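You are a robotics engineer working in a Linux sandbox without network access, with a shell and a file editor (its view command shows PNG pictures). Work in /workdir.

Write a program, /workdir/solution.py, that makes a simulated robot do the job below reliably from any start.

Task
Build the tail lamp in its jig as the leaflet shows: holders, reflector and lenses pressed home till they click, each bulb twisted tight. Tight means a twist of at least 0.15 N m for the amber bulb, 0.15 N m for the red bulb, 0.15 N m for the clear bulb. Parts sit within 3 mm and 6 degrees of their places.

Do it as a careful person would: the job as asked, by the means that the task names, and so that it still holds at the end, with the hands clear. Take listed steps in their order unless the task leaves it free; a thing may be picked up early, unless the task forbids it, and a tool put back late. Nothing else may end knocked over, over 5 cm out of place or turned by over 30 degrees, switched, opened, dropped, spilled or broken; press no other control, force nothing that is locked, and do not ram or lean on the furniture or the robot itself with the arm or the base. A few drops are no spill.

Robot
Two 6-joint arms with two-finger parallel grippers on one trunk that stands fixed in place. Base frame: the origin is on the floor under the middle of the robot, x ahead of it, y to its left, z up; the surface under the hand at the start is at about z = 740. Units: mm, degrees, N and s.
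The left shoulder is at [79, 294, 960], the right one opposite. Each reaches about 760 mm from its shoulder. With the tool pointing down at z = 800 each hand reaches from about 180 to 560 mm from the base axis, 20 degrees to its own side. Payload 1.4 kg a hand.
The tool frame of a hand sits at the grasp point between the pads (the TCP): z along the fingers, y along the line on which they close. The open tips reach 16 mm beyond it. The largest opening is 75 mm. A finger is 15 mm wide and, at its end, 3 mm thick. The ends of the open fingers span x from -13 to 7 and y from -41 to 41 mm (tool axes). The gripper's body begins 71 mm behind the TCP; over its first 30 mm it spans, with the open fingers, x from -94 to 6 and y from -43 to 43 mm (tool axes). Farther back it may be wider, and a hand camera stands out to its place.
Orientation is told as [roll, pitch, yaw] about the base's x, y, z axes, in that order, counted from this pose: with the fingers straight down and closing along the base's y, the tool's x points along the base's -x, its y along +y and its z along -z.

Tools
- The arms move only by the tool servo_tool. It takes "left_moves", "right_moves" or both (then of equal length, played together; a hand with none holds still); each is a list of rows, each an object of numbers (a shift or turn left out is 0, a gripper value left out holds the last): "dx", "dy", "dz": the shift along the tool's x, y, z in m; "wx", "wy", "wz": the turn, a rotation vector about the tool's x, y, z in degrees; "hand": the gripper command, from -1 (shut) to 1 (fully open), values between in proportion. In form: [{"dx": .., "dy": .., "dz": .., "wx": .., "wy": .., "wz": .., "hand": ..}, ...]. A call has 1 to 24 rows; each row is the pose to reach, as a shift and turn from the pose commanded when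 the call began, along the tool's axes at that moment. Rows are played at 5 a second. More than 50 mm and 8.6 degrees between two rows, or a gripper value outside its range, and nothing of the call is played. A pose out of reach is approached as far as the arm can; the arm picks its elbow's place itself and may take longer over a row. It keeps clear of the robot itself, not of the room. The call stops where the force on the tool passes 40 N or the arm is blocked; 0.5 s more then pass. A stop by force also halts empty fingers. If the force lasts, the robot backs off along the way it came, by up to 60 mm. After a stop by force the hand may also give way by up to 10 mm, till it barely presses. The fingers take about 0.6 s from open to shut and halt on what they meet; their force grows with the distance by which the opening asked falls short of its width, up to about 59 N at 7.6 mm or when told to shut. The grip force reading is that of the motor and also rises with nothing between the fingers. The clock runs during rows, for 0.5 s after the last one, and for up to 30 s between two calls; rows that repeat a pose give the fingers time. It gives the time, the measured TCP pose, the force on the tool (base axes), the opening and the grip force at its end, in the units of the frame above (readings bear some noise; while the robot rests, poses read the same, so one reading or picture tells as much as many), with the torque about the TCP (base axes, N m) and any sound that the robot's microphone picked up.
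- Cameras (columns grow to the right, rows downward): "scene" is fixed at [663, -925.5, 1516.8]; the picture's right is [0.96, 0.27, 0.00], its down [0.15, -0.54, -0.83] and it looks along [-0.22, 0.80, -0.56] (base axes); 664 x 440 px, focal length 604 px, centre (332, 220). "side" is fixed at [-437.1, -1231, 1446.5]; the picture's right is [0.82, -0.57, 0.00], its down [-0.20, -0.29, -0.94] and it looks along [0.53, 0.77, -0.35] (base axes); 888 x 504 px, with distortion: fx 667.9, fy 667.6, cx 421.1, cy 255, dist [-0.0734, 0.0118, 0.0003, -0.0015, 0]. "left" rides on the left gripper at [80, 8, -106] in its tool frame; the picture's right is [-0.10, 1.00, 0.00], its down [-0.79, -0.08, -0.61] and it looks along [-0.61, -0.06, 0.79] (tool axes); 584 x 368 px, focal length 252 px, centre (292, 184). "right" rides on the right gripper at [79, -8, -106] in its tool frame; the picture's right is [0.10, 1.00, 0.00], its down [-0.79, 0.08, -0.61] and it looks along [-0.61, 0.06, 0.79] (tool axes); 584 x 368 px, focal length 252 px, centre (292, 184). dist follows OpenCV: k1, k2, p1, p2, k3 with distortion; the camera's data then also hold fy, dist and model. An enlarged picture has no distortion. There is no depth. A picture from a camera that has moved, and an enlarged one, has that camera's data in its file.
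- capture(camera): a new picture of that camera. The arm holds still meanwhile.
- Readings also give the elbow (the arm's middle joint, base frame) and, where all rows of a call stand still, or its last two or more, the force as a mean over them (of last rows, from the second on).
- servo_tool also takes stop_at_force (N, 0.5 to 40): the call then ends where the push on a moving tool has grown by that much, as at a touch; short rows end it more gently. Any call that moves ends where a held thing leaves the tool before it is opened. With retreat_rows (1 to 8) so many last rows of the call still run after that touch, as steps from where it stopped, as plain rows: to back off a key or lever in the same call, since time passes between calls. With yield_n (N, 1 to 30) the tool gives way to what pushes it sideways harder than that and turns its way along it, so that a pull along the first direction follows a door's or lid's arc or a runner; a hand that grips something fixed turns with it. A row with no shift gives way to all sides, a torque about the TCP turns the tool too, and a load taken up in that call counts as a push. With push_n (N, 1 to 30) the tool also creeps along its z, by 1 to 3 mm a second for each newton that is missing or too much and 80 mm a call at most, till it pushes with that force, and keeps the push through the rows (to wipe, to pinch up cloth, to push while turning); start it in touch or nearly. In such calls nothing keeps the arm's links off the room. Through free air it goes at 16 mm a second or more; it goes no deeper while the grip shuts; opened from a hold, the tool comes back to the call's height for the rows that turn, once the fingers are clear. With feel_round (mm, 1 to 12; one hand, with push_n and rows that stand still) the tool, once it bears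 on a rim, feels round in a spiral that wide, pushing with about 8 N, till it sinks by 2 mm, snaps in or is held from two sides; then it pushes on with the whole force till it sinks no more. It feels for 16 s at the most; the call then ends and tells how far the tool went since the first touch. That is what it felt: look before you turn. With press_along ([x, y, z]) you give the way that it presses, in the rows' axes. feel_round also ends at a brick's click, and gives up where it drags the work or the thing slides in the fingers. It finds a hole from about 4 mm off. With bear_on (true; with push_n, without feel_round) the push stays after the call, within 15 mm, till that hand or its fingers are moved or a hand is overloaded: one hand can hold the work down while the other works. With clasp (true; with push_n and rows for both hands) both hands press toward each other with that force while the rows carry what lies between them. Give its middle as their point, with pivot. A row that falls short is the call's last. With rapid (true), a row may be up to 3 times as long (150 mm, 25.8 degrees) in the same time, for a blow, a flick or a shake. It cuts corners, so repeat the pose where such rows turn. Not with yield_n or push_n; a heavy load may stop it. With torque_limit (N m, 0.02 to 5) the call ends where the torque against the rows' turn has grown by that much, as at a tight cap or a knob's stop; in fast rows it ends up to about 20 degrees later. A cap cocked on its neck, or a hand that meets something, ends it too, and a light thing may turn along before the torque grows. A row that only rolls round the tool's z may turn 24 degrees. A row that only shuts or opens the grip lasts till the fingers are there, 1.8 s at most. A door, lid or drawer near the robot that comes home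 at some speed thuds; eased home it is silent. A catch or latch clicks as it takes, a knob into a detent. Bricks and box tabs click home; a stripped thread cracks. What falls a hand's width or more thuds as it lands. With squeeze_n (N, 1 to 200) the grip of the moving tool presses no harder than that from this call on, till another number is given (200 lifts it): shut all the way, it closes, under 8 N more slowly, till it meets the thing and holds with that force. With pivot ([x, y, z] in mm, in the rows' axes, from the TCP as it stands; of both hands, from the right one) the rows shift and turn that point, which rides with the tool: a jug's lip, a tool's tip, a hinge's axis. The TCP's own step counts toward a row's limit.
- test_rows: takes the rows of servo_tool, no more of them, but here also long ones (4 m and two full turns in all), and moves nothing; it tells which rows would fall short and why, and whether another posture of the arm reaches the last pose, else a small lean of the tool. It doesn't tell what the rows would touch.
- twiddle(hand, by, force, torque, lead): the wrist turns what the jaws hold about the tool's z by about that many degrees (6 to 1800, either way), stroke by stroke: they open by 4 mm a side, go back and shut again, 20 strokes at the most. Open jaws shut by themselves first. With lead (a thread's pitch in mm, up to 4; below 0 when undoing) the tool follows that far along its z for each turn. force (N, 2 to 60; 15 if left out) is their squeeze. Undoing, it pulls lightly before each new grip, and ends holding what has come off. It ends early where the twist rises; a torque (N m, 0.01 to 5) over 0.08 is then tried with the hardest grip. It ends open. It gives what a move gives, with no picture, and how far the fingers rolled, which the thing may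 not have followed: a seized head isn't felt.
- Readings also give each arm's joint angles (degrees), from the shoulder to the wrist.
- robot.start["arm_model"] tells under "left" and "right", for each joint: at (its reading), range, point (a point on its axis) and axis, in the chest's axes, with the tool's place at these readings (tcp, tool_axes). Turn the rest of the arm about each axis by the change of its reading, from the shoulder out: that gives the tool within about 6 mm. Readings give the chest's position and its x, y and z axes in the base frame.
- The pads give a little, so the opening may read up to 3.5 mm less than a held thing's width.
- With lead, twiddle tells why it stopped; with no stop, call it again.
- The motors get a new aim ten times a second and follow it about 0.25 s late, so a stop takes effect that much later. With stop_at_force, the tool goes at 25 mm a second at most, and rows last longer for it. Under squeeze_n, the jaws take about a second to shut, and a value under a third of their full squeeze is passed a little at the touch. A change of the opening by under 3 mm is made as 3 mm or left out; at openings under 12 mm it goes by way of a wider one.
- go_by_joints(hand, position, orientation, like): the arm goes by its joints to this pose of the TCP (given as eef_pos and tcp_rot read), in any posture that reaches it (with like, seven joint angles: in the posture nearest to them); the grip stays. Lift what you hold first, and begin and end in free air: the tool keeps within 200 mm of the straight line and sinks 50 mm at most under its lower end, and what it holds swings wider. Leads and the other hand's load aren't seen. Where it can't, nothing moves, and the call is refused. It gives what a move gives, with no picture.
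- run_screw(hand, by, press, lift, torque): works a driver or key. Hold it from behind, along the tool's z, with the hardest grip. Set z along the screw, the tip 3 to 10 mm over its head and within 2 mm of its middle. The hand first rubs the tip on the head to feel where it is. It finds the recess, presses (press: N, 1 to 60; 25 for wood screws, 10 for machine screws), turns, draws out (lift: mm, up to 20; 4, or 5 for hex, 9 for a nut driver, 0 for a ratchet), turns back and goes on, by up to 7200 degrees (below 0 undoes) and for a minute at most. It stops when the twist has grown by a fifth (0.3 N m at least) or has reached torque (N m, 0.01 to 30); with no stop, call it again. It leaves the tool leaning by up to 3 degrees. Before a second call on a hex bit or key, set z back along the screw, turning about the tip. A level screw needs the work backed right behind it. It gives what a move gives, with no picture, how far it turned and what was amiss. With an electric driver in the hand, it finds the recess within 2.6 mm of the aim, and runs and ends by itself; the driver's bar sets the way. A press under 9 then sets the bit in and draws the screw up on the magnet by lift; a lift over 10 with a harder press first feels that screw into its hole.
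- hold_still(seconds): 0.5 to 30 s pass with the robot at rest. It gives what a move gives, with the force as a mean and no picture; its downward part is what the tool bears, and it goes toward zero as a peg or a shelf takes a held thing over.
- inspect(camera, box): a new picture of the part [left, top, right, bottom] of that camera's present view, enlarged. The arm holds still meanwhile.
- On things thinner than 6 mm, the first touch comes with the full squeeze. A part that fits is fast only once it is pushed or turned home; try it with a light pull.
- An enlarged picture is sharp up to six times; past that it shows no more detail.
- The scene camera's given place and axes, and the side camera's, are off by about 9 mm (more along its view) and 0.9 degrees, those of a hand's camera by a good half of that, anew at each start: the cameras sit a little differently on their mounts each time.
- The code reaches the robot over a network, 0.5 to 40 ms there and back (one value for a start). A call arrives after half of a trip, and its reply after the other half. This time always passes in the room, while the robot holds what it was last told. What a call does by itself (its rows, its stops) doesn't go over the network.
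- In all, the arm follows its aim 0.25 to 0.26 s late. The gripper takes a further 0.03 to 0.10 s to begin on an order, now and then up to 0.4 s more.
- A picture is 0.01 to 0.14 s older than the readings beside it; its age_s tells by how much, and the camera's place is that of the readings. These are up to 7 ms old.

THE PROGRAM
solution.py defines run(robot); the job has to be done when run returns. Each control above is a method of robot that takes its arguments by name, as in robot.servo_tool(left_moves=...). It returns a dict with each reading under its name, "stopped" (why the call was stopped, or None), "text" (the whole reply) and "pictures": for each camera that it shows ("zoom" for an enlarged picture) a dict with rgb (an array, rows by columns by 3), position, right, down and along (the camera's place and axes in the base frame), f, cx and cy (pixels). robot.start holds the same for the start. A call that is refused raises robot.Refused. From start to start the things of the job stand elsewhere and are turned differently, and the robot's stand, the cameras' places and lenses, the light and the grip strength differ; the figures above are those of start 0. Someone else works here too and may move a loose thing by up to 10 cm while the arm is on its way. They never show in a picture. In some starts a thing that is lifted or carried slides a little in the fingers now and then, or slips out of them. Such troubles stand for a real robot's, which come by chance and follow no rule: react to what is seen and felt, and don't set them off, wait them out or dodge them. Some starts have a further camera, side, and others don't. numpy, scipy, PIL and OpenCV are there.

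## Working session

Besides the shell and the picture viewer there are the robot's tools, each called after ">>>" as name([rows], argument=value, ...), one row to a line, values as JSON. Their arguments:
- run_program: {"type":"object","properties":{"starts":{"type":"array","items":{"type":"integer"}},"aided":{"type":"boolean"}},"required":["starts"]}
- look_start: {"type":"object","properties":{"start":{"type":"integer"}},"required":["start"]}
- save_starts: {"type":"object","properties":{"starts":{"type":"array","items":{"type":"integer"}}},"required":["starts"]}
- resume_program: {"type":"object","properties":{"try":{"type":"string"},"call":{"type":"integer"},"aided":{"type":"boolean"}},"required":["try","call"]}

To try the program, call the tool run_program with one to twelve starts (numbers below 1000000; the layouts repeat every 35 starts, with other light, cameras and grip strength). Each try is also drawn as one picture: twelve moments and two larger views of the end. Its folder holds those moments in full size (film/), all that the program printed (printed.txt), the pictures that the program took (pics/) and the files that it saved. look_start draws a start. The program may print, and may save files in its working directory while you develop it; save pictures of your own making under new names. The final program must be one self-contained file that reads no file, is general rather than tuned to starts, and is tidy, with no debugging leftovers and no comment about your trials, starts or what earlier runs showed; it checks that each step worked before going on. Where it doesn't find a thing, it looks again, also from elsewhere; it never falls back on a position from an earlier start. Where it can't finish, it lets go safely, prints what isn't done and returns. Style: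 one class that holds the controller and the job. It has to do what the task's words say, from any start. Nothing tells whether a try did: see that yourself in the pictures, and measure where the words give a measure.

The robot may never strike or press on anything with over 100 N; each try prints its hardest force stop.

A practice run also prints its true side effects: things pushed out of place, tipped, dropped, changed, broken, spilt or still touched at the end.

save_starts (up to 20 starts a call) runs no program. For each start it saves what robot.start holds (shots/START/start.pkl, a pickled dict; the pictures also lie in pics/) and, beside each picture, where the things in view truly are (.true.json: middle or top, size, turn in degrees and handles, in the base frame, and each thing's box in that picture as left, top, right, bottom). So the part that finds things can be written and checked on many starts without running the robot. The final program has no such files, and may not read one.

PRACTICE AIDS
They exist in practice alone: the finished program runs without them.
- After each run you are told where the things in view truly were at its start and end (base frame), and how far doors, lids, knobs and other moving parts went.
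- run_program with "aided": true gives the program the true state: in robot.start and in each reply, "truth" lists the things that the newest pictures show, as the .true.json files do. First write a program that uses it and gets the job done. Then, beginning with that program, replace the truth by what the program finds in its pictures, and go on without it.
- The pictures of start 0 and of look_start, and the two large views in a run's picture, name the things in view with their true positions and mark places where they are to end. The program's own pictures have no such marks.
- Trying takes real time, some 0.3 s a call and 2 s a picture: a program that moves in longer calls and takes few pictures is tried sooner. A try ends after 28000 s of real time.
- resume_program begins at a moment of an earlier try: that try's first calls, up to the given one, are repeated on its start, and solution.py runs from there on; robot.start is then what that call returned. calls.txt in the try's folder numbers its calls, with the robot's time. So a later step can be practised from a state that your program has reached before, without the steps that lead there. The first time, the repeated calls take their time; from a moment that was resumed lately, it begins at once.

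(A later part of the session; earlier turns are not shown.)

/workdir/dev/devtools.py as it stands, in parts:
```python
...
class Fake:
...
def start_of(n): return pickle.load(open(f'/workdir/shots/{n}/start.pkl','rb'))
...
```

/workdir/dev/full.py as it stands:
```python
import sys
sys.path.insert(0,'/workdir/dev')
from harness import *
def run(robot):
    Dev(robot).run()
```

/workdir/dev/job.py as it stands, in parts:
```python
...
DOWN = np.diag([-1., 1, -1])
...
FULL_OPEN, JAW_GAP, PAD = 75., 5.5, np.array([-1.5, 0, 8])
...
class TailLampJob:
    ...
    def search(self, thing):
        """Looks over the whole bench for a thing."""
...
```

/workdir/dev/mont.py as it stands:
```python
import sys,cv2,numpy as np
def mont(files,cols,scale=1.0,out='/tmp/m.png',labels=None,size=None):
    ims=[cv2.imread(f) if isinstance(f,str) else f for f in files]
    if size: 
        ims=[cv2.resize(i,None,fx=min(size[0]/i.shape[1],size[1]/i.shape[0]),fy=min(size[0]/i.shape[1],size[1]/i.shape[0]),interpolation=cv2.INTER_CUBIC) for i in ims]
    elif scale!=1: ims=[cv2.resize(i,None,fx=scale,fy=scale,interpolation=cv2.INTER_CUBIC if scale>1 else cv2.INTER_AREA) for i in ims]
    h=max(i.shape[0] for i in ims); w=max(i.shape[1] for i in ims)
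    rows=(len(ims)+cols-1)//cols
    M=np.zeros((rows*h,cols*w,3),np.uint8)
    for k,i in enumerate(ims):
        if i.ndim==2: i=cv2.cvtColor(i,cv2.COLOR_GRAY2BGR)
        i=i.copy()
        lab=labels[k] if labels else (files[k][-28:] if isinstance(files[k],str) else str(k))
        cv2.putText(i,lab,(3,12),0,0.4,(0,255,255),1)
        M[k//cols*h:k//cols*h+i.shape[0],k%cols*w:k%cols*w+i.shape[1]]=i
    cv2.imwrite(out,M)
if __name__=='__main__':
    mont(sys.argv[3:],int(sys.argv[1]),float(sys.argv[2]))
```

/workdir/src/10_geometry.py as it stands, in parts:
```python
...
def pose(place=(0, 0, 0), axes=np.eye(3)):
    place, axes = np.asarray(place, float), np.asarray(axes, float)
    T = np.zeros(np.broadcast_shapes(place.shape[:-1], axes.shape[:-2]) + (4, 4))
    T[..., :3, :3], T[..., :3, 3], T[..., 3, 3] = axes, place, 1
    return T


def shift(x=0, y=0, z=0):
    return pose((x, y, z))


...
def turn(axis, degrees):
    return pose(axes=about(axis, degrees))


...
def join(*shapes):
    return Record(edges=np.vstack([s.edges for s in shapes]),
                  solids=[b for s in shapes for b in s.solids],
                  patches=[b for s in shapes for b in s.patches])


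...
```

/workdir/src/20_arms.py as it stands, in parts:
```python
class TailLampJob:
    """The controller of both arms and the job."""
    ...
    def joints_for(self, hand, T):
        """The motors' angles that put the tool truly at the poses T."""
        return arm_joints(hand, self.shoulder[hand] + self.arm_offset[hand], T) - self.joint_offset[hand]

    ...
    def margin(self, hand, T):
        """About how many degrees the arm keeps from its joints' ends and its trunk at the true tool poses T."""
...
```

View /tmp/m.png

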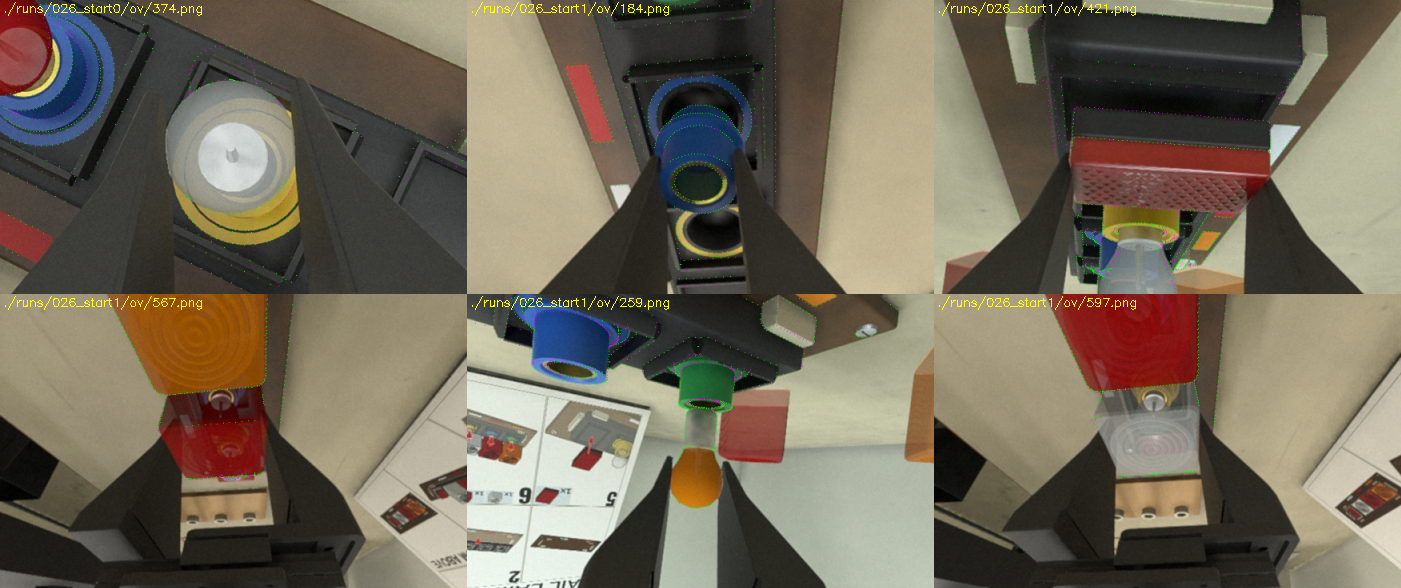

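```bash
cd /workdir; cp dev/full.py solution.py; cat > dev/sm.sh <<'EOF'
#!/bin/bash
# trouble summary of runs
for d in /workdir/runs/$1*; do echo "== $(basename $d) $(tail -n1 $d/printed.txt | cut -c1-80)"; python3 - $d <<'PY'
import sys,re
L=open(sys.argv[1]+'/log.txt').read().splitlines(); n=0; out=[]
for l in L:
    if l.startswith(' lineup'): n+=1
    if l.startswith('= insert'):
        if n>2: out.append(f"{l[2:].split(' ->')[0]} x{n}")
        n=0
    m=re.search(r'cost([\d.]+)',l)
    if l.startswith('= ') and re.search('-> False',l) or 'SLID' in l or 'lineup None' in l or 'sight_seated' in l and 'None' in l: out.append(re.sub(r' t\d+$','',l.strip('= ')).replace(' -> False','!').replace(' -> None','!'))
    elif l.startswith(' plan') and float(m[1])>25: out.append(' '.join(l.split()[:6]))
    elif 'thud' in l: out.append('THUD '+l.split()[0])
    elif re.search('passed 40|blocked|left the tool|slip',l): out.append('STOP '+l.split()[0])
    elif 'Traceback' in l or 'Error' in l: out.append(l[:100])
o=[]
for x in out:
    if not o or o[-1]!=x: o.append(x)
print('; '.join(o[:28]),'...' if len(o)>28 else '')
PY
done
EOF
chmod +x dev/sm.sh
```

```text
(no output)
```

>>> run_program(starts=[0,2,3,4,5,6], aided=true)

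```text
start 0: the program ran to its end; ended at 679 s after 534 calls; force stops 0; side effects: none; picture: runs/029_start0/film.png
truly, at the start (base frame, mm): tail lamp housing middle [278.0, 122.0, 752.0], turned 90.0 degrees; green bulb holder middle [217.0, 132.0, 755.0], turned 96.0 degrees; blue bulb holder middle [359.0, 9.0, 756.0], turned 94.0 degrees; yellow bulb holder middle [436.0, 128.0, 763.0], turned -170.0 degrees; amber bulb middle [259.0, -201.0, 751.0], turned 123.0 degrees; red bulb middle [419.0, 75.0, 759.0], turned 36.0 degrees; clear bulb middle [482.0, -176.0, 761.0], turned -83.0 degrees; red reflector middle [598.0, -161.0, 747.0], turned -116.0 degrees; amber lens middle [361.0, 349.0, 768.0], turned -20.0 degrees; red lens middle [552.0, 135.0, 768.0], turned 80.0 degrees; clear lens middle [543.0, 332.0, 768.0], turned -153.0 degrees; bulb board middle [406.0, -224.0, 751.0], turned -89.0 degrees; tail lamp leaflet middle [730.0, 116.0, 873.0], turned -97.0 degrees; orange lead middle [277.0, -455.0, 743.0]; white lead middle [366.0, -455.0, 743.0]; green lead middle [454.0, -455.0, 743.0]
truly, at the end (base frame, mm): tail lamp housing middle [450.0, 101.0, 760.0], turned -90.0 degrees; green bulb holder middle [450.0, 187.0, 769.0], turned 28.0 degrees; blue bulb holder middle [450.0, 125.0, 769.0], turned -129.0 degrees; yellow bulb holder middle [450.0, 63.0, 769.0], turned -126.0 degrees; amber bulb middle [450.0, 187.0, 792.0], turned 155.0 degrees; red bulb middle [450.0, 125.0, 792.0], turned 82.0 degrees; clear bulb middle [450.0, 63.0, 792.0], turned 59.0 degrees; red reflector middle [450.0, 7.0, 773.0], turned -90.0 degrees; amber lens middle [450.0, 187.0, 795.0], turned -90.0 degrees; red lens middle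 [450.0, 125.0, 795.0], turned 1.0 degrees; clear lens middle [450.0, 63.0, 795.0], turned -179.0 degrees; orange lead middle [277.0, -455.0, 743.0]; white lead middle [366.0, -455.0, 743.0]; bulb board middle [406.0, -224.0, 751.0], turned -89.0 degrees; orange plug middle [256.0, -553.0, 747.0], turned -180.0 degrees; orange plug middle [298.0, -553.0, 747.0], turned -180.0 degrees
The tail lamp is built.

start 2: the program ran to its end; ended at 958 s after 849 calls; force stops 0; side effects: none; picture: runs/029_start2/film.png
truly, at the start (base frame, mm): tail lamp housing middle [282.0, 54.0, 752.0], turned 77.0 degrees; green bulb holder middle [327.0, -329.0, 765.0], turned -34.0 degrees; blue bulb holder middle [548.0, -127.0, 755.0], turned -16.0 degrees; yellow bulb holder middle [396.0, -89.0, 763.0], turned -98.0 degrees; amber bulb middle [543.0, -209.0, 751.0], turned -165.0 degrees; red bulb middle [553.0, -24.0, 751.0], turned -26.0 degrees; clear bulb middle [270.0, -160.0, 751.0], turned -63.0 degrees; red reflector middle [256.0, -266.0, 747.0], turned 134.0 degrees; amber lens middle [427.0, 314.0, 768.0], turned 69.0 degrees; red lens middle [514.0, 221.0, 768.0], turned 116.0 degrees; clear lens middle [358.0, 230.0, 768.0], turned -171.0 degrees; bulb board middle [416.0, -322.0, 751.0], turned -91.0 degrees; tail lamp leaflet middle [730.0, 13.0, 873.0], turned -84.0 degrees
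truly, at the end (base frame, mm): tail lamp housing middle [449.0, 0.0, 760.0], turned -90.0 degrees; green bulb holder middle [449.0, 86.0, 769.0], turned -33.0 degrees; blue bulb holder middle [449.0, 24.0, 770.0], turned -4.0 degrees; yellow bulb holder middle [449.0, -41.0, 775.0], turned 16.0 degrees; amber bulb middle [449.0, 86.0, 792.0], turned 97.0 degrees; red bulb middle [449.0, 25.0, 793.0], turned 62.0 degrees; clear bulb middle [449.0, -45.0, 799.0], turned -146.0 degrees; red reflector middle [256.0, -266.0, 747.0], turned 134.0 degrees; amber lens middle [427.0, 314.0, 768.0], turned 69.0 degrees; red lens middle [514.0, 221.0, 768.0], turned 116.0 degrees; clear lens middle [358.0, 230.0, 768.0], turned -171.0 degrees; bulb board middle [416.0, -322.0, 751.0], turned -91.0 degrees; orange lead middle [277.0, -555.0, 743.0]; white lead middle [366.0, -555.0, 743.0]; green lead middle [454.0, -555.0, 743.0]; orange plug middle [256.0, -653.0, 747.0], turned -180.0 degrees
Not done: clear bulb, reflector, amber lens, red lens, clear lens

start 3: the program ran to its end; ended at 995 s after 2475 calls; force stops 23, the hardest at 40 N; side effects: none; picture: runs/029_start3/film.png
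truly, at the start (base frame, mm): tail lamp housing middle [339.0, 69.0, 752.0], turned 99.0 degrees; green bulb holder middle [273.0, -183.0, 755.0], turned 47.0 degrees; blue bulb holder middle [486.0, -95.0, 763.0], turned -174.0 degrees; yellow bulb holder middle [307.0, -372.0, 755.0], turned -9.0 degrees; amber bulb middle [619.0, -266.0, 751.0], turned -56.0 degrees; red bulb middle [631.0, -166.0, 751.0], turned 61.0 degrees; clear bulb middle [472.0, -195.0, 751.0], turned -104.0 degrees; red reflector middle [343.0, -143.0, 747.0], turned -104.0 degrees; amber lens middle [606.0, 173.0, 768.0], turned 12.0 degrees; red lens middle [702.0, 230.0, 768.0], turned 128.0 degrees; clear lens middle [411.0, 293.0, 768.0], turned 43.0 degrees; orange lead middle [327.0, -555.0, 743.0]; white lead middle [416.0, -555.0, 743.0]; orange plug middle [306.0, -653.0, 747.0], turned -180.0 degrees; orange plug middle [348.0, -653.0, 747.0], turned -180.0 degrees; bulb board middle [447.0, -313.0, 751.0], turned -78.0 degrees
truly, at the end (base frame, mm): tail lamp housing middle [499.0, 0.0, 760.0], turned -90.0 degrees; green bulb holder middle [500.0, 86.0, 769.0], turned 72.0 degrees; blue bulb holder middle [499.0, 24.0, 769.0], turned -41.0 degrees; yellow bulb holder middle [499.0, -38.0, 769.0], turned -24.0 degrees; amber bulb middle [499.0, 86.0, 792.0], turned 62.0 degrees; red bulb middle [499.0, 24.0, 792.0], turned 29.0 degrees; clear bulb middle [499.0, -39.0, 792.0], turned -71.0 degrees; red reflector middle [499.0, -94.0, 773.0], turned -90.0 degrees; amber lens middle [500.0, 86.0, 795.0], turned 0.0 degrees; red lens middle [738.0, 269.0, 768.0], turned 125.0 degrees; clear lens middle [411.0, 293.0, 768.0], turned 43.0 degrees; bulb board middle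 [447.0, -313.0, 751.0], turned -78.0 degrees; orange lead middle [327.0, -555.0, 743.0]; white lead middle [416.0, -555.0, 743.0]; orange plug middle [306.0, -653.0, 747.0], turned -180.0 degrees; orange plug middle [348.0, -653.0, 747.0], turned -180.0 degrees
Not done: red lens, clear lens

start 4: the program ran to its end; ended at 747 s after 626 calls; force stops 0; side effects: none; picture: runs/029_start4/film.png
truly, at the start (base frame, mm): tail lamp housing middle [365.0, 0.0, 752.0], turned -96.0 degrees; green bulb holder middle [611.0, -220.0, 755.0], turned -156.0 degrees; blue bulb holder middle [383.0, -366.0, 765.0], turned -93.0 degrees; yellow bulb holder middle [590.0, -350.0, 756.0], turned 171.0 degrees; amber bulb middle [501.0, -24.0, 759.0], turned -162.0 degrees; red bulb middle [447.0, -248.0, 751.0], turned -161.0 degrees; clear bulb middle [379.0, -461.0, 751.0], turned -66.0 degrees; red reflector middle [385.0, -220.0, 747.0], turned -135.0 degrees; amber lens middle [617.0, -87.0, 768.0], turned -34.0 degrees; red lens middle [605.0, 171.0, 768.0], turned 108.0 degrees; clear lens middle [615.0, 78.0, 768.0], turned -88.0 degrees; bulb board middle [465.0, -341.0, 751.0], turned -84.0 degrees; orange lead middle [327.0, -605.0, 743.0]; white lead middle [415.0, -605.0, 743.0]
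truly, at the end (base frame, mm): tail lamp housing middle [500.0, -51.0, 760.0], turned -90.0 degrees; green bulb holder middle [500.0, 35.0, 769.0], turned -149.0 degrees; blue bulb holder middle [500.0, -27.0, 769.0], turned -112.0 degrees; yellow bulb holder middle [500.0, -89.0, 769.0], turned -2.0 degrees; amber bulb middle [500.0, 35.0, 792.0], turned 58.0 degrees; red bulb middle [500.0, -27.0, 792.0], turned 98.0 degrees; clear bulb middle [500.0, -89.0, 792.0], turned -178.0 degrees; red reflector middle [500.0, -145.0, 773.0], turned 90.0 degrees; amber lens middle [500.0, 35.0, 795.0], turned -89.0 degrees; red lens middle [500.0, -27.0, 795.0], turned 90.0 degrees; clear lens middle [500.0, -89.0, 795.0], turned 180.0 degrees; bulb board middle [465.0, -341.0, 751.0], turned -84.0 degrees; orange lead middle [327.0, -605.0, 743.0]; white lead middle [415.0, -605.0, 743.0]
The tail lamp is built.

start 5: the program ran to its end; ended at 629 s after 518 calls; force stops 0; side effects: none; picture: runs/029_start5/film.png
truly, at the start (base frame, mm): tail lamp housing middle [314.0, 63.0, 752.0], turned -87.0 degrees; green bulb holder middle [592.0, -225.0, 755.0], turned 106.0 degrees; blue bulb holder middle [255.0, -108.0, 755.0], turned -152.0 degrees; yellow bulb holder middle [603.0, 6.0, 755.0], turned -58.0 degrees; amber bulb middle [433.0, 128.0, 759.0], turned 50.0 degrees; red bulb middle [226.0, 57.0, 751.0], turned 92.0 degrees; clear bulb middle [369.0, -335.0, 751.0], turned -164.0 degrees; red reflector middle [595.0, -57.0, 747.0], turned 2.0 degrees; amber lens middle [479.0, 263.0, 768.0], turned 53.0 degrees; red lens middle [581.0, 146.0, 768.0], turned 147.0 degrees; clear lens middle [313.0, 236.0, 768.0], turned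 -64.0 degrees; bulb board middle [352.0, -245.0, 751.0], turned -109.0 degrees
truly, at the end (base frame, mm): tail lamp housing middle [449.0, 49.0, 760.0], turned -90.0 degrees; green bulb holder middle [449.0, 135.0, 769.0], turned 114.0 degrees; blue bulb holder middle [449.0, 73.0, 769.0], turned -158.0 degrees; yellow bulb holder middle [449.0, 11.0, 769.0], turned -122.0 degrees; amber bulb middle [449.0, 135.0, 793.0], turned 20.0 degrees; red bulb middle [449.0, 73.0, 792.0], turned 78.0 degrees; clear bulb middle [449.0, 11.0, 792.0], turned 94.0 degrees; red reflector middle [449.0, -45.0, 773.0], turned 90.0 degrees; amber lens middle [449.0, 135.0, 795.0], turned -90.0 degrees; red lens middle [449.0, 73.0, 795.0], turned 90.0 degrees; clear lens middle [449.0, 11.0, 795.0], turned -90.0 degrees; bulb board middle [348.0, -245.0, 751.0], turned -110.0 degrees; orange lead middle [277.0, -505.0, 743.0]; white lead middle [365.0, -505.0, 743.0]; orange plug middle [256.0, -603.0, 747.0], turned -180.0 degrees; orange plug middle [298.0, -603.0, 747.0], turned 180.0 degrees
The tail lamp is built.

start 6: the program ran to its end; ended at 615 s after 504 calls; force stops 0; side effects: none; picture: runs/029_start6/film.png
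truly, at the start (base frame, mm): tail lamp housing middle [330.0, 51.0, 752.0], turned -89.0 degrees; green bulb holder middle [398.0, -140.0, 755.0], turned -158.0 degrees; blue bulb holder middle [316.0, -395.0, 755.0], turned 147.0 degrees; yellow bulb holder middle [555.0, -402.0, 755.0], turned -57.0 degrees; amber bulb middle [426.0, -165.0, 751.0], turned 5.0 degrees; red bulb middle [556.0, -191.0, 751.0], turned 142.0 degrees; clear bulb middle [498.0, -58.0, 759.0], turned 25.0 degrees; red reflector middle [395.0, -437.0, 747.0], turned -168.0 degrees; amber lens middle [568.0, 204.0, 768.0], turned 108.0 degrees; red lens middle [385.0, 381.0, 768.0], turned -75.0 degrees; clear lens middle [397.0, 245.0, 768.0], turned 29.0 degrees; bulb board middle [449.0, -275.0, 751.0], turned -90.0 degrees; tail lamp leaflet middle [745.0, -51.0, 873.0], turned -85.0 degrees; orange lead middle [327.0, -555.0, 743.0]; white lead middle [415.0, -555.0, 743.0]
truly, at the end (base frame, mm): tail lamp housing middle [500.0, 0.0, 760.0], turned -90.0 degrees; green bulb holder middle [500.0, 86.0, 769.0], turned -148.0 degrees; blue bulb holder middle [500.0, 24.0, 769.0], turned 127.0 degrees; yellow bulb holder middle [500.0, -38.0, 769.0], turned 130.0 degrees; amber bulb middle [500.0, 86.0, 792.0], turned -67.0 degrees; red bulb middle [500.0, 24.0, 792.0], turned -105.0 degrees; clear bulb middle [500.0, -38.0, 792.0], turned -27.0 degrees; red reflector middle [500.0, -94.0, 773.0], turned -90.0 degrees; amber lens middle [500.0, 86.0, 795.0], turned 90.0 degrees; red lens middle [500.0, 24.0, 795.0], turned -180.0 degrees; clear lens middle [500.0, -38.0, 795.0], turned -90.0 degrees; bulb board middle [450.0, -273.0, 751.0], turned -89.0 degrees; orange lead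 middle [327.0, -555.0, 743.0]; white lead middle [415.0, -555.0, 743.0]; orange plug middle [306.0, -653.0, 747.0], turned -180.0 degrees; orange plug middle [348.0, -653.0, 747.0], turned 180.0 degrees
The tail lamp is built.
```

```bash
cd /workdir; dev/sm.sh 029
```

```text
== 029_start0 The tail lamp is built.
plan green holder right lean-120 cost95.5; insert amber bulb x3 
== 029_start2 Not done: clear bulb, reflector, amber lens, red lens, clear lens
plan green holder right lean120 cost92.0; plan green holder left lean120 cost92.4; plan green holder right lean120 cost92.4; insert green holder x3; plan red bulb right lean60 cost42.0; insert clear bulb x3; sight_seated clear bulb! #487; tighten clear bulb! #487; install clear bulb! #487; plan clear bulb right lean-54 cost37.9; plan clear bulb left lean84 cost26.9; pick clear bulb! #521; plan clear bulb right lean-90 cost42.0; plan clear bulb right lean42 cost41.4; locate clear bulb! #544; install clear bulb! #544; plan clear bulb right lean42 cost41.8; plan clear bulb right lean-54 cost38.0; plan clear bulb left lean96 cost45.0; plan clear bulb right lean78 cost33.5; plan clear bulb right lean0 cost99.0; plan clear bulb left lean96 cost48.7; locate clear bulb! #638; install clear bulb! #638; sight_seated housing! #643; sight_seated housing! #646; sight_seated housing! #649; check_housing ! #649 ...
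== 029_start3 Not done: red lens, clear lens
plan blue holder right lean120 cost94.9; plan amber bulb right lean66 cost30.2; plan amber bulb right lean66 cost26.5; plan red bulb left lean6 cost99.1; plan red bulb right lean96 cost46.9; install red bulb! #481; insert reflector x4; plan red lens left lean-24 cost100.9; pick red lens! #786; plan red lens left lean-24 cost100.9; install red lens! #1021; plan red lens left lean-24 cost100.9; install red lens! #1364; plan red lens left lean-24 cost100.9; install red lens! #1716; plan red lens left lean-24 cost100.9; locate red lens! #2104; install red lens! #2104; sight_seated housing! #2107; plan red lens left lean-12 cost100.9; install red lens! #2468 
== 029_start4 The tail lamp is built.
plan amber bulb right lean96 cost43.2; pick housing! #105; pick blue holder! #174; pick blue holder! #180; pick blue holder! #186; pick blue holder! #192; pick blue holder! #198; pick blue holder! #204; pick blue holder! #210; pick blue holder! #216; pick blue holder! #222; pick blue holder! #228; install blue holder! #228; plan yellow holder right lean-120 cost50.4; plan yellow holder right lean-120 cost36.3; plan yellow holder left lean-60 cost32.4; plan yellow holder left lean54 cost33.7; plan red bulb right lean-78 cost43.1; plan red bulb right lean-84 cost43.1; insert reflector x3; plan clear lens left lean-36 cost41.0; plan clear lens left lean-48 cost47.5; plan clear lens left lean-36 cost42.3; plan clear lens left lean-36 cost41.5; insert clear lens x4 
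== 029_start5 The tail lamp is built.
plan amber bulb left lean78 cost40.7; insert yellow holder x4; plan clear bulb right lean-60 cost38.8 
== 029_start6 The tail lamp is built.
pick green holder! #130; insert reflector x3 
```

```bash
cd /workdir; L=runs/029_start2/log.txt; a=$(grep -n "lineup yellow holder" $L | head -1 | cut -d: -f1); sed -n "$((a-2)),$((a+26))p" $L | cut -c1-170; grep -n "yellow holder\|clear bulb" $L | sed -n '12,40p' | cut -c1-170
```

```text
 refit yellow holder q0.73 found0.77 col0.95 n241 d[-1.6  2.2  2.4] rot[0.  0.5 0. ] #282 true[447.0, -36.0, 811.0] tilt1 mine[446.  -35.3 809.4]
 refit jig q0.51 found0.79 col0.64 n730 d[-0.8  1.8  0.3] rot[-0.9  0.5 -0.3] #282 
 lineup yellow holder est[-1.7  1.1 40.5] tilt1 err[ 1.1  0.1 -2.2] ttilt1 #282
  #283 t265 r2 stop12 at[449.8 -37.9 827.5] F[-0.4  0.4  0.1] M-0.01 w24.1 g29 
  #284 t267 r3 stop12 at[449.5 -37.6 806.6] F[-0.3 -0.8  0.1] M0.01 w24.1 g30 
 refit yellow holder q0.74 found0.80 col0.93 n241 d[-1.6  2.3  2.8] rot[0.1 0.3 0. ] #285 true[450.0, -37.0, 790.0] tilt1 mine[448.4 -36.5 788.2]
 refit jig q0.47 found0.75 col0.63 n647 d[-0.7  1.4  0. ] rot[-1.   0.5 -0.3] #285 
 lineup yellow holder est[ 0.2  0.6 19.7] tilt1 err[ 0.   0.6 -2. ] ttilt1 #285
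  #286 t268 r2 stop12 at[449.9 -38.5 801.3] F[-0.6 -0.4  0.9] M0.0 w24.1 g30 
  #287 t270 r4 stop10 at[448.2 -38.  791.6] F[-0.6 -0.4  4.3] M-0.02 w24.1 g30 
  #288 t271 r1 sque50.0 at[447.9 -37.8 790.7] F[ 1.7 -0.9  6.9] M0.02 w23.8 g49 
  #289 t272 r2  at[447.6 -38.2 790.1] F[1.6 0.4 9.1] M0.0 w23.8 g49 
  #290 t273 r2  at[447.6 -39.3 787.9] F[ 0.2 -0.4 13.9] M0.02 w23.8 g49 
  #291 t274 r2  at[447.2 -39.2 783.7] F[ 1.9  0.8 17.9] M-0.01 w23.8 g49 heard: snap
  #292 t274 r2  at[448.1 -37.7 786.2] F[ 0.3 -1.2  3.4] M-0.01 w23.8 g48 
  #293 t276 r1 sque200 at[449.  -37.7 786.4] F[ 0.3 -1.3  1.1] M0.01 w29.9 g0 
  #294 t277 r2  at[451.3 -36.4 830.5] F[ 0.  0. -1.] M0.03 w29.9 g0 
= insert yellow holder -> True #294 t277
  #296 t281 r17  at[416.4 -26.7 863.8] F[ 0.9  0.8 -0.9] M-0.03 w74.9 g0 
 refit jig q0.34 found0.96 col0.36 n480 d[-0.8  1.6  0.3] rot[-0.4  0.5  0.2] #297 
 refit housing q0.63 found0.71 col0.88 n1513 d[0. 0. 1.] rot[-1.   0.6  0.1] #297 true[449.0, 0.0, 760.0] tilt0 mine[447.7   0.9 760.8]
= sight_seated housing -> [-0.1 -0.2  1.  -1.   0.6  0.1] #297 t281
= check_housing  -> True #297 t281
= install yellow holder -> True #297 t281
 plan amber bulb right lean-78 cost19.4 final=False to[305.3   7.5 760.6]
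  #299 t284 r9  at[ 535.3 -218.4  849.1] F[-1.9 -0.6 -0.4] M0.01 w74.9 g0 
 accept amber bulb True q0.88 at[ 542.  -209.6  747.4] tilt82 err[-1.  -0.6 -3.6] ttilt81 #300
= locate amber bulb -> True #300 t284
 plan amber bulb right lean84 cost10.8 final=False to[323.   78.2 760.6]
273: accept yellow holder True q0.79 at[ 578.6 -311.7  752. ] tilt0 err[-1.4 -0.7 -3. ] ttilt0 #269
274:= locate yellow holder -> True #269 t247
275: plan yellow holder right lean0 cost0.1 final=True to[447.7 -36.8 788.3]
277: refit yellow holder q0.87 found0.97 col0.90 n325 d[ 0.2 -0.5  0.6] rot[ 0.3 -1.3 -0.2] #272 true[580.0, -311.0, 755.0] tilt0 mine[ 578.8 -312.2  752.6]
285:= pick yellow holder -> True #279 t261
287: refit yellow holder q0.73 found0.77 col0.95 n241 d[-1.6  2.2  2.4] rot[0.  0.5 0. ] #282 true[447.0, -36.0, 811.0] tilt1 mine[446.  -35.3 809.4]
289: lineup yellow holder est[-1.7  1.1 40.5] tilt1 err[ 1.1  0.1 -2.2] ttilt1 #282
292: refit yellow holder q0.74 found0.80 col0.93 n241 d[-1.6  2.3  2.8] rot[0.1 0.3 0. ] #285 true[450.0, -37.0, 790.0] tilt1 mine[448.4 -36.5 788.2]
294: lineup yellow holder est[ 0.2  0.6 19.7] tilt1 err[ 0.   0.6 -2. ] ttilt1 #285
304:= insert yellow holder -> True #294 t277
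310:= install yellow holder -> True #297 t281
479: plan clear bulb right lean96 cost9.9 final=False to[305.1   7.9 760.6]
482: accept clear bulb True q0.89 at[ 266.1 -161.7  751.8] tilt80 err[-3.9 -1.7  0.8] ttilt81 #443
483:= locate clear bulb -> True #443 t476
484: plan clear bulb right lean96 cost9.8 final=False to[305.1   7.9 760.6]
486: refit clear bulb q0.86 found0.95 col0.91 n157 d[-0.4  1.   2.1] rot[ 0.3 -1.2  0.5] #446 true[270.0, -160.0, 751.0] tilt81 mine[ 265.7 -160.7  754. ]
491:= pick clear bulb -> True #450 t486
493: refit clear bulb q0.79 found0.88 col0.90 n120 d[-0.1 -0.4 -1.4] rot[-0.9 -0.   0. ] #453 true[315.0, -3.0, 808.0] tilt82 mine[311.5   0.3 809.5]
499:= set_down clear bulb -> None #458 t495
500: plan clear bulb right lean-54 cost4.3 final=True to[440.7 -38.3 808.8]
502: accept clear bulb True q0.84 at[303.2  -9.5 751.4] tilt81 err[-4.8 -1.5  0.4] ttilt81 #461
503:= locate clear bulb -> True #461 t500
504: plan clear bulb right lean-54 cost4.8 final=True to[440.7 -38.3 808.8]
506: refit clear bulb q0.85 found0.92 col0.93 n168 d[2.5 1.  2.2] rot[-0.1  2.5 -0.1] #464 true[308.0, -8.0, 751.0] tilt81 mine[305.6  -8.5 753.7]
511:= pick clear bulb -> True #468 t510
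514: refit clear bulb q0.42 found0.86 col0.49 n130 d[ 0.9 -0.3 -0.6] rot[-1.  -5.7  0.3] #472 true[449.0, -40.0, 838.0] tilt4 mine[448.4 -40.6 836.2]
516: lineup clear bulb est[-1.5 -2.6 40.9] tilt6 err[-1.7  0.4 -2.3] ttilt4 #472
519: refit clear bulb q0.52 found0.93 col0.55 n134 d[ 1.9 -0.4 -0.9] rot[-0.5 -2.7  0.5] #475 true[451.0, -36.0, 816.0] tilt2 mine[451.5 -36.7 814.4]
521: lineup clear bulb est[ 1.4  1.3 20.1] tilt3 err[-0.8  0.3 -1.1] ttilt2 #475
```

```bash
cd /workdir; L=runs/029_start2/log.txt; sed -n '517,545p' $L | cut -c1-190; grep -n "refit clear bulb\|accept clear bulb\|refit housing" $L | sed -n '16,40p' | cut -c1-150; cd dev; python3 mont.py 3 0.8 ../runs/029_start2/ov/{475,479,487}.png
```

```text
  #473 t518 r2 stop12 at[443.7 -37.2 849.4] F[-1.7 -1.8  0.2] M-0.02 w24.1 g30 
  #474 t519 r3 stop12 at[442.5 -36.6 827.7] F[-0.6  0.3  1.2] M0.03 w24.1 g30 
 refit clear bulb q0.52 found0.93 col0.55 n134 d[ 1.9 -0.4 -0.9] rot[-0.5 -2.7  0.5] #475 true[451.0, -36.0, 816.0] tilt2 mine[451.5 -36.7 814.4]
 refit jig q0.50 found0.63 col0.80 n1336 d[ 1.1  0.7 -1.3] rot[-0.   0.4 -0.1] #475 
 lineup clear bulb est[ 1.4  1.3 20.1] tilt3 err[-0.8  0.3 -1.1] ttilt2 #475
  #476 t520 r2 stop12 at[441.4 -37.6 822. ] F[0.5 0.6 0.3] M-0.01 w24.1 g30 
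  #477 t522 r5 stop10 at[450.6 -36.6 813.2] F[-2.1 -0.5  8.2] M0.01 w24.1 g29 
  #478 t524 r3 stop12 at[441.8 -41.1 824.8] F[ 1.2  0.7 -1.4] M-0.03 w24.1 g29 
 refit clear bulb q0.54 found0.81 col0.66 n136 d[-2.2 -0.5 -0.3] rot[-0.9  2.1 -0.5] #479 true[447.0, -42.0, 814.0] tilt19 mine[447.6 -41.8 812.3]
 refit jig q0.49 found0.62 col0.79 n1183 d[-0.2  0.6 -0.1] rot[ 0.   0.2 -0.1] #479 
 lineup clear bulb est[-1.2 -3.8 16.9] tilt4 err[-0.4  0.2 -2.3] ttilt19 #479
  #480 t526 r2 stop12 at[441.4 -35.6 822. ] F[-0.6 -0.2  0.5] M0.02 w24.1 g29 
  #481 t527 r5 stop10 at[444.6 -36.2 805.8] F[ 0.5 -0.2  1. ] M0.0 w24.1 g30 
  #482 t528 r1 sque200 at[444.3 -35.6 805.2] F[-1.1 -0.3  1.1] M-0.03 w36.4 g0 
  #483 t529 r2  at[445.4 -35.4 850.6] F[ 1.  -0.2 -1.1] M-0.02 w36.4 g0 
= insert clear bulb -> True #483 t529
= overhead clear bulb -> ('right', -6, 165, np.float64(1.5)) #483 t529
  #485 t534 r24  at[456.1 -47.4 861.5] F[-2.7 -0.5 -0.4] M-0.01 w55.1 g0 
  #486 t537 r11  at[449.8 -37.4 854.7] F[0.2 0.5 1.4] M-0.02 w55.1 g0 
 refit jig q0.62 found0.73 col0.85 n1157 d[ 0.3 -0.6 -0.6] rot[-0.   0.4  0.2] #487 
 refit clear bulb q0.20 found0.34 col0.61 n113 d[ 3.3 -0.9 -1.4] rot[ 1.2 -3.1  0. ] #487 true[453.0, -38.0, 797.0] tilt14 mine[451.8 -40.3 792.5]
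= sight_seated clear bulb -> None #487 t537
= tighten clear bulb -> False #487 t537
= install clear bulb -> False #487 t537
  #489 t542 r16  at[416.4 -26.3 863. ] F[1.5 0.8 0.1] M0.01 w74.9 g0 
 refit jig q0.34 found0.97 col0.35 n448 d[-0.7  1.6  0.1] rot[-0.4  0.6  0.1] #490 
 refit housing q0.58 found0.67 col0.87 n1470 d[-0.7  0.   0.9] rot[-0.6  0.2  0.1] #490 true[448.0, 0.0, 760.0] tilt0 mine[447.    1.  760.5]
= sight_seated housing -> [-0.1 -0.9  0.8 -0.6  0.2  0.1] #490 t542
= check_housing  -> True #490 t542
514: refit clear bulb q0.42 found0.86 col0.49 n130 d[ 0.9 -0.3 -0.6] rot[-1.  -5.7  0.3] #472 true[449.0, -40.0, 838.0] tilt4 mine[448.4 -40.6 836.2]
519: refit clear bulb q0.52 found0.93 col0.55 n134 d[ 1.9 -0.4 -0.9] rot[-0.5 -2.7  0.5] #475 true[451.0, -36.0, 816.0] tilt2 mine[451.5 -36.7 814.4]
525: refit clear bulb q0.54 found0.81 col0.66 n136 d[-2.2 -0.5 -0.3] rot[-0.9  2.1 -0.5] #479 true[447.0, -42.0, 814.0] tilt19 mine[447.6 -41.8 812.3]
537: refit clear bulb q0.20 found0.34 col0.61 n113 d[ 3.3 -0.9 -1.4] rot[ 1.2 -3.1  0. ] #487 true[453.0, -38.0, 797.0] tilt14 mine[451.8 -40.3 792.5]
543: refit housing q0.58 found0.67 col0.87 n1470 d[-0.7  0.   0.9] rot[-0.6  0.2  0.1] #490 true[448.0, 0.0, 760.0] tilt0 mine[447.    1.  760.5]
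548: accept clear bulb False q0.26 at[463.6 -38.8 775.5] tilt82 err[ 10.6  -0.8 -21.5] ttilt14 #493
549: accept clear bulb True q0.28 at[458.1 -32.8 779.7] tilt78 err[  5.1   5.2 -17.3] ttilt14 #494
552: accept clear bulb False q0.30 at[461.5 -16.2 775. ] tilt80 err[  8.5  21.8 -22. ] ttilt14 #497
553: accept clear bulb True q0.40 at[461.5 -15.9 775.6] tilt78 err[  8.5  22.1 -21.4] ttilt14 #498
556: accept clear bulb False q0.17 at[454.4 -16.3 775.3] tilt80 err[  1.4  21.7 -21.7] ttilt14 #501
557: accept clear bulb True q0.21 at[448.1 -28.8 778.2] tilt81 err[ -4.9   9.2 -18.8] ttilt14 #502
561: accept clear bulb False q0.17 at[458.  -51.7 774.3] tilt80 err[  5.  -13.7 -22.7] ttilt14 #507
562: accept clear bulb True q0.24 at[458.6 -51.5 777.8] tilt82 err[  5.6 -13.5 -19.2] ttilt14 #508
566: accept clear bulb False q0.14 at[462.9 -90.8 776.1] tilt81 err[  9.9 -52.8 -20.9] ttilt14 #513
567: accept clear bulb False q0.08 at[ 459.4 -116.5  775.8] tilt82 err[  6.4 -78.5 -21.2] ttilt14 #514
571: accept clear bulb True q0.22 at[452.3 -47.5 789.2] tilt90 err[-0.7 -9.5 -7.8] ttilt14 #518
575: refit clear bulb q0.07 found0.25 col0.26 n162 d[ 1.9  2.1 -1.1] rot[0.9 1.2 0.1] #521 true[453.0, -38.0, 797.0] tilt14 mine[454.2 -45.3 788.1]
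579: accept clear bulb False q0.29 at[465.  -34.7 775.6] tilt82 err[ 12.    3.3 -21.4] ttilt14 #524
580: accept clear bulb True q0.19 at[469.7 -18.5 775. ] tilt82 err[ 16.7  19.5 -22. ] ttilt14 #525
583: accept clear bulb False q0.26 at[459.  -39.7 786.7] tilt100 err[  6.   -1.7 -10.3] ttilt14 #528
584: accept clear bulb True q0.35 at[457.8 -30.9 780.3] tilt79 err[  4.8   7.1 -16.7] ttilt14 #529
587: accept clear bulb False q0.09 at[ 458.9 -101.6  776.2] tilt81 err[  5.9 -63.6 -20.8] ttilt14 #532
588: accept clear bulb True q0.18 at[457.7 -85.4 776. ] tilt80 err[  4.7 -47.4 -21. ] ttilt14 #533
591: accept clear bulb True q0.37 at[465.1 -21.8 773.3] tilt78 err[ 12.1  16.2 -23.7] ttilt14 #536
594: accept clear bulb False q0.17 at[451.6 -86.  775.9] tilt81 err[ -1.4 -48.  -21.1] ttilt14 #539
```

View /tmp/m.png

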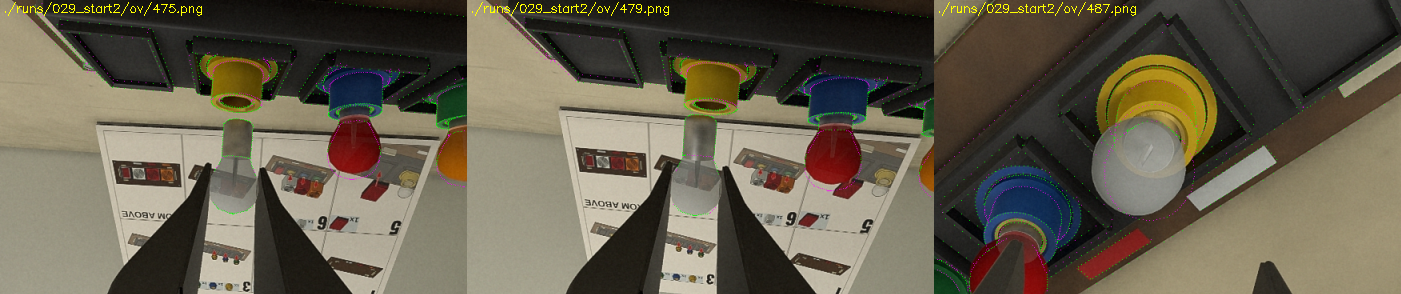

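```bash
cd /workdir; grep -n "blue holder\|housing" runs/029_start4/log.txt | sed -n '1,60p' | grep -v "refit housing\|sight\|check" | cut -c1-160 | sed -n '1,28p'; cd dev; python3 - <<'EOF'
from devtools import *
j=TailLampJob(Fake(start_of(3))); print(j.shoulder)
for lean in range(-84,-20,12):
    out=[]
    for yaw in (38,-52,128,-142):
      for off in (0,16):
        T=shift(702,230,778)@turn(2,yaw)@shift(-off*(1 if abs(yaw)<90 else -1))@turn(1,lean*(1 if abs(yaw)<90 else -1))@pose(axes=DOWN)@shift(*-PAD)
        out.append((j.margin('left',T).round(),j.margin('left',shift(z=60)@T).round()))
    print(lean,np.array(out).tolist(),j.joints_for('left',T))
EOF
```

```text
38: accept housing True q0.67 at[365.1  -3.7 753.4] tilt1 err[ 0.1 -3.7  1.4] ttilt0 #76
43: accept blue holder True q0.60 at[ 381.4 -364.6  775.7] tilt2 err[-1.6  1.4 10.7] ttilt0 #76
72: plan housing right lean-12 cost0.4 final=True to[497.9 -53.9 767.4]
74: accept housing False q0.23 at[356.1 -74.8 750.4] tilt1 err[ -8.9 -74.8  -1.6] ttilt0 #98
75: accept housing True q0.70 at[363.8   0.6 751.3] tilt1 err[-1.2  0.6 -0.7] ttilt0 #99
76: plan housing right lean-12 cost0.5 final=True to[497.9 -53.9 767.4]
78: accept housing True q0.66 at[362.6   2.1 752.6] tilt1 err[-2.4  2.1  0.6] ttilt0 #102
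79:= locate housing -> True #102 t110
80: plan housing right lean-12 cost0.4 final=True to[497.9 -53.9 767.4]
83:= pick housing -> False #105 t112
84: plan housing right lean-12 cost0.4 final=True to[497.9 -53.9 767.4]
86: accept housing True q0.74 at[388.4  95.5 752.8] tilt2 err[0.4 1.5 0.8] ttilt0 #108
87: plan housing right lean-12 cost0.4 final=True to[497.9 -53.9 767.4]
89: accept housing False q0.20 at[379.6  22.  750.6] tilt1 err[ -8.4 -72.   -1.4] ttilt0 #111
90: accept housing True q0.19 at[380.   22.2 749.8] tilt2 err[ -8.  -71.8  -2.2] ttilt0 #112
91: plan housing right lean0 cost3.6 final=True to[497.9 -79.3 766.5]
93: accept housing True q0.71 at[386.7  92.9 753.2] tilt1 err[-1.3 -1.1  1.2] ttilt0 #115
94: plan housing right lean-12 cost0.4 final=True to[497.9 -53.9 767.4]
96: accept housing True q0.71 at[387.7  95.6 754.3] tilt0 err[-0.3  1.6  2.3] ttilt0 #118
97:= locate housing -> True #118 t126
98: plan housing right lean-12 cost0.4 final=True to[497.9 -53.9 767.4]
105:= pick housing -> True #125 t137
109: lineup housing est[-0.2 -2.6 37.7] tilt0  #128
114: lineup housing est[ 0.4  2.6 19.4] tilt1  #131
121:= insert housing -> True #137 t150
127:= install housing -> True #140 t153
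165: plan blue holder right lean-18 cost0.7 final=True to[494.3 -25.5 789.4]
167: accept blue holder True q0.74 at[ 376.3 -367.9  775.4] tilt1 err[-6.7 -1.9 10.4] ttilt0 #171
{'left': array([ 60., 300., 960.]), 'right': array([  60., -300.,  960.])}
-84 [[32.0, 32.0], [30.0, 30.0], [30.0, 30.0], [28.0, 28.0], [-52.0, -52.0], [-51.0, -51.0], [-53.0, -53.0], [-52.0, -52.0]] [  21.2   90.7   61.3  -50.4  148.6 -170.1]
-72 [[36.0, 36.0], [35.0, 35.0], [35.0, 35.0], [34.0, 34.0], [-34.0, -34.0], [-33.0, -33.0], [-36.0, -36.0], [-35.0, -35.0]] [  21.3   79.9   67.7  -25.2  144.8 -152.5]
-60 [[28.0, 26.0], [34.0, 32.0], [26.0, 23.0], [31.0, 29.0], [-22.0, -22.0], [-21.0, -21.0], [-24.0, -24.0], [-23.0, -23.0]] [  20.6   74.2   65.6   -1.9  137.7 -140.6]
-48 [[-8.0, -10.0], [11.0, 1.0], [-10.0, -10.0], [6.0, -10.0], [-15.0, -15.0], [-14.0, -14.0], [-17.0, -17.0], [-16.0, -16.0]] [  19.3   72.4   58.    18.6  128.7 -133.8]
-36 [[-10.0, -10.0], [-10.0, -10.0], [-10.0, -10.0], [-10.0, -10.0], [-12.0, -12.0], [-10.0, -10.0], [-14.0, -14.0], [-12.0, -12.0]] [  17.5   75.    43.8   38.8  119.  -130.4]
-24 [[-10.0, -10.0], [-10.0, -10.0], [-10.0, -10.0], [-10.0, -10.0], [-11.0, -11.0], [-10.0, -10.0], [-13.0, -13.0], [-11.0, -11.0]] [  15.2   86.6   13.8   64.7  109.  -129.3]
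```

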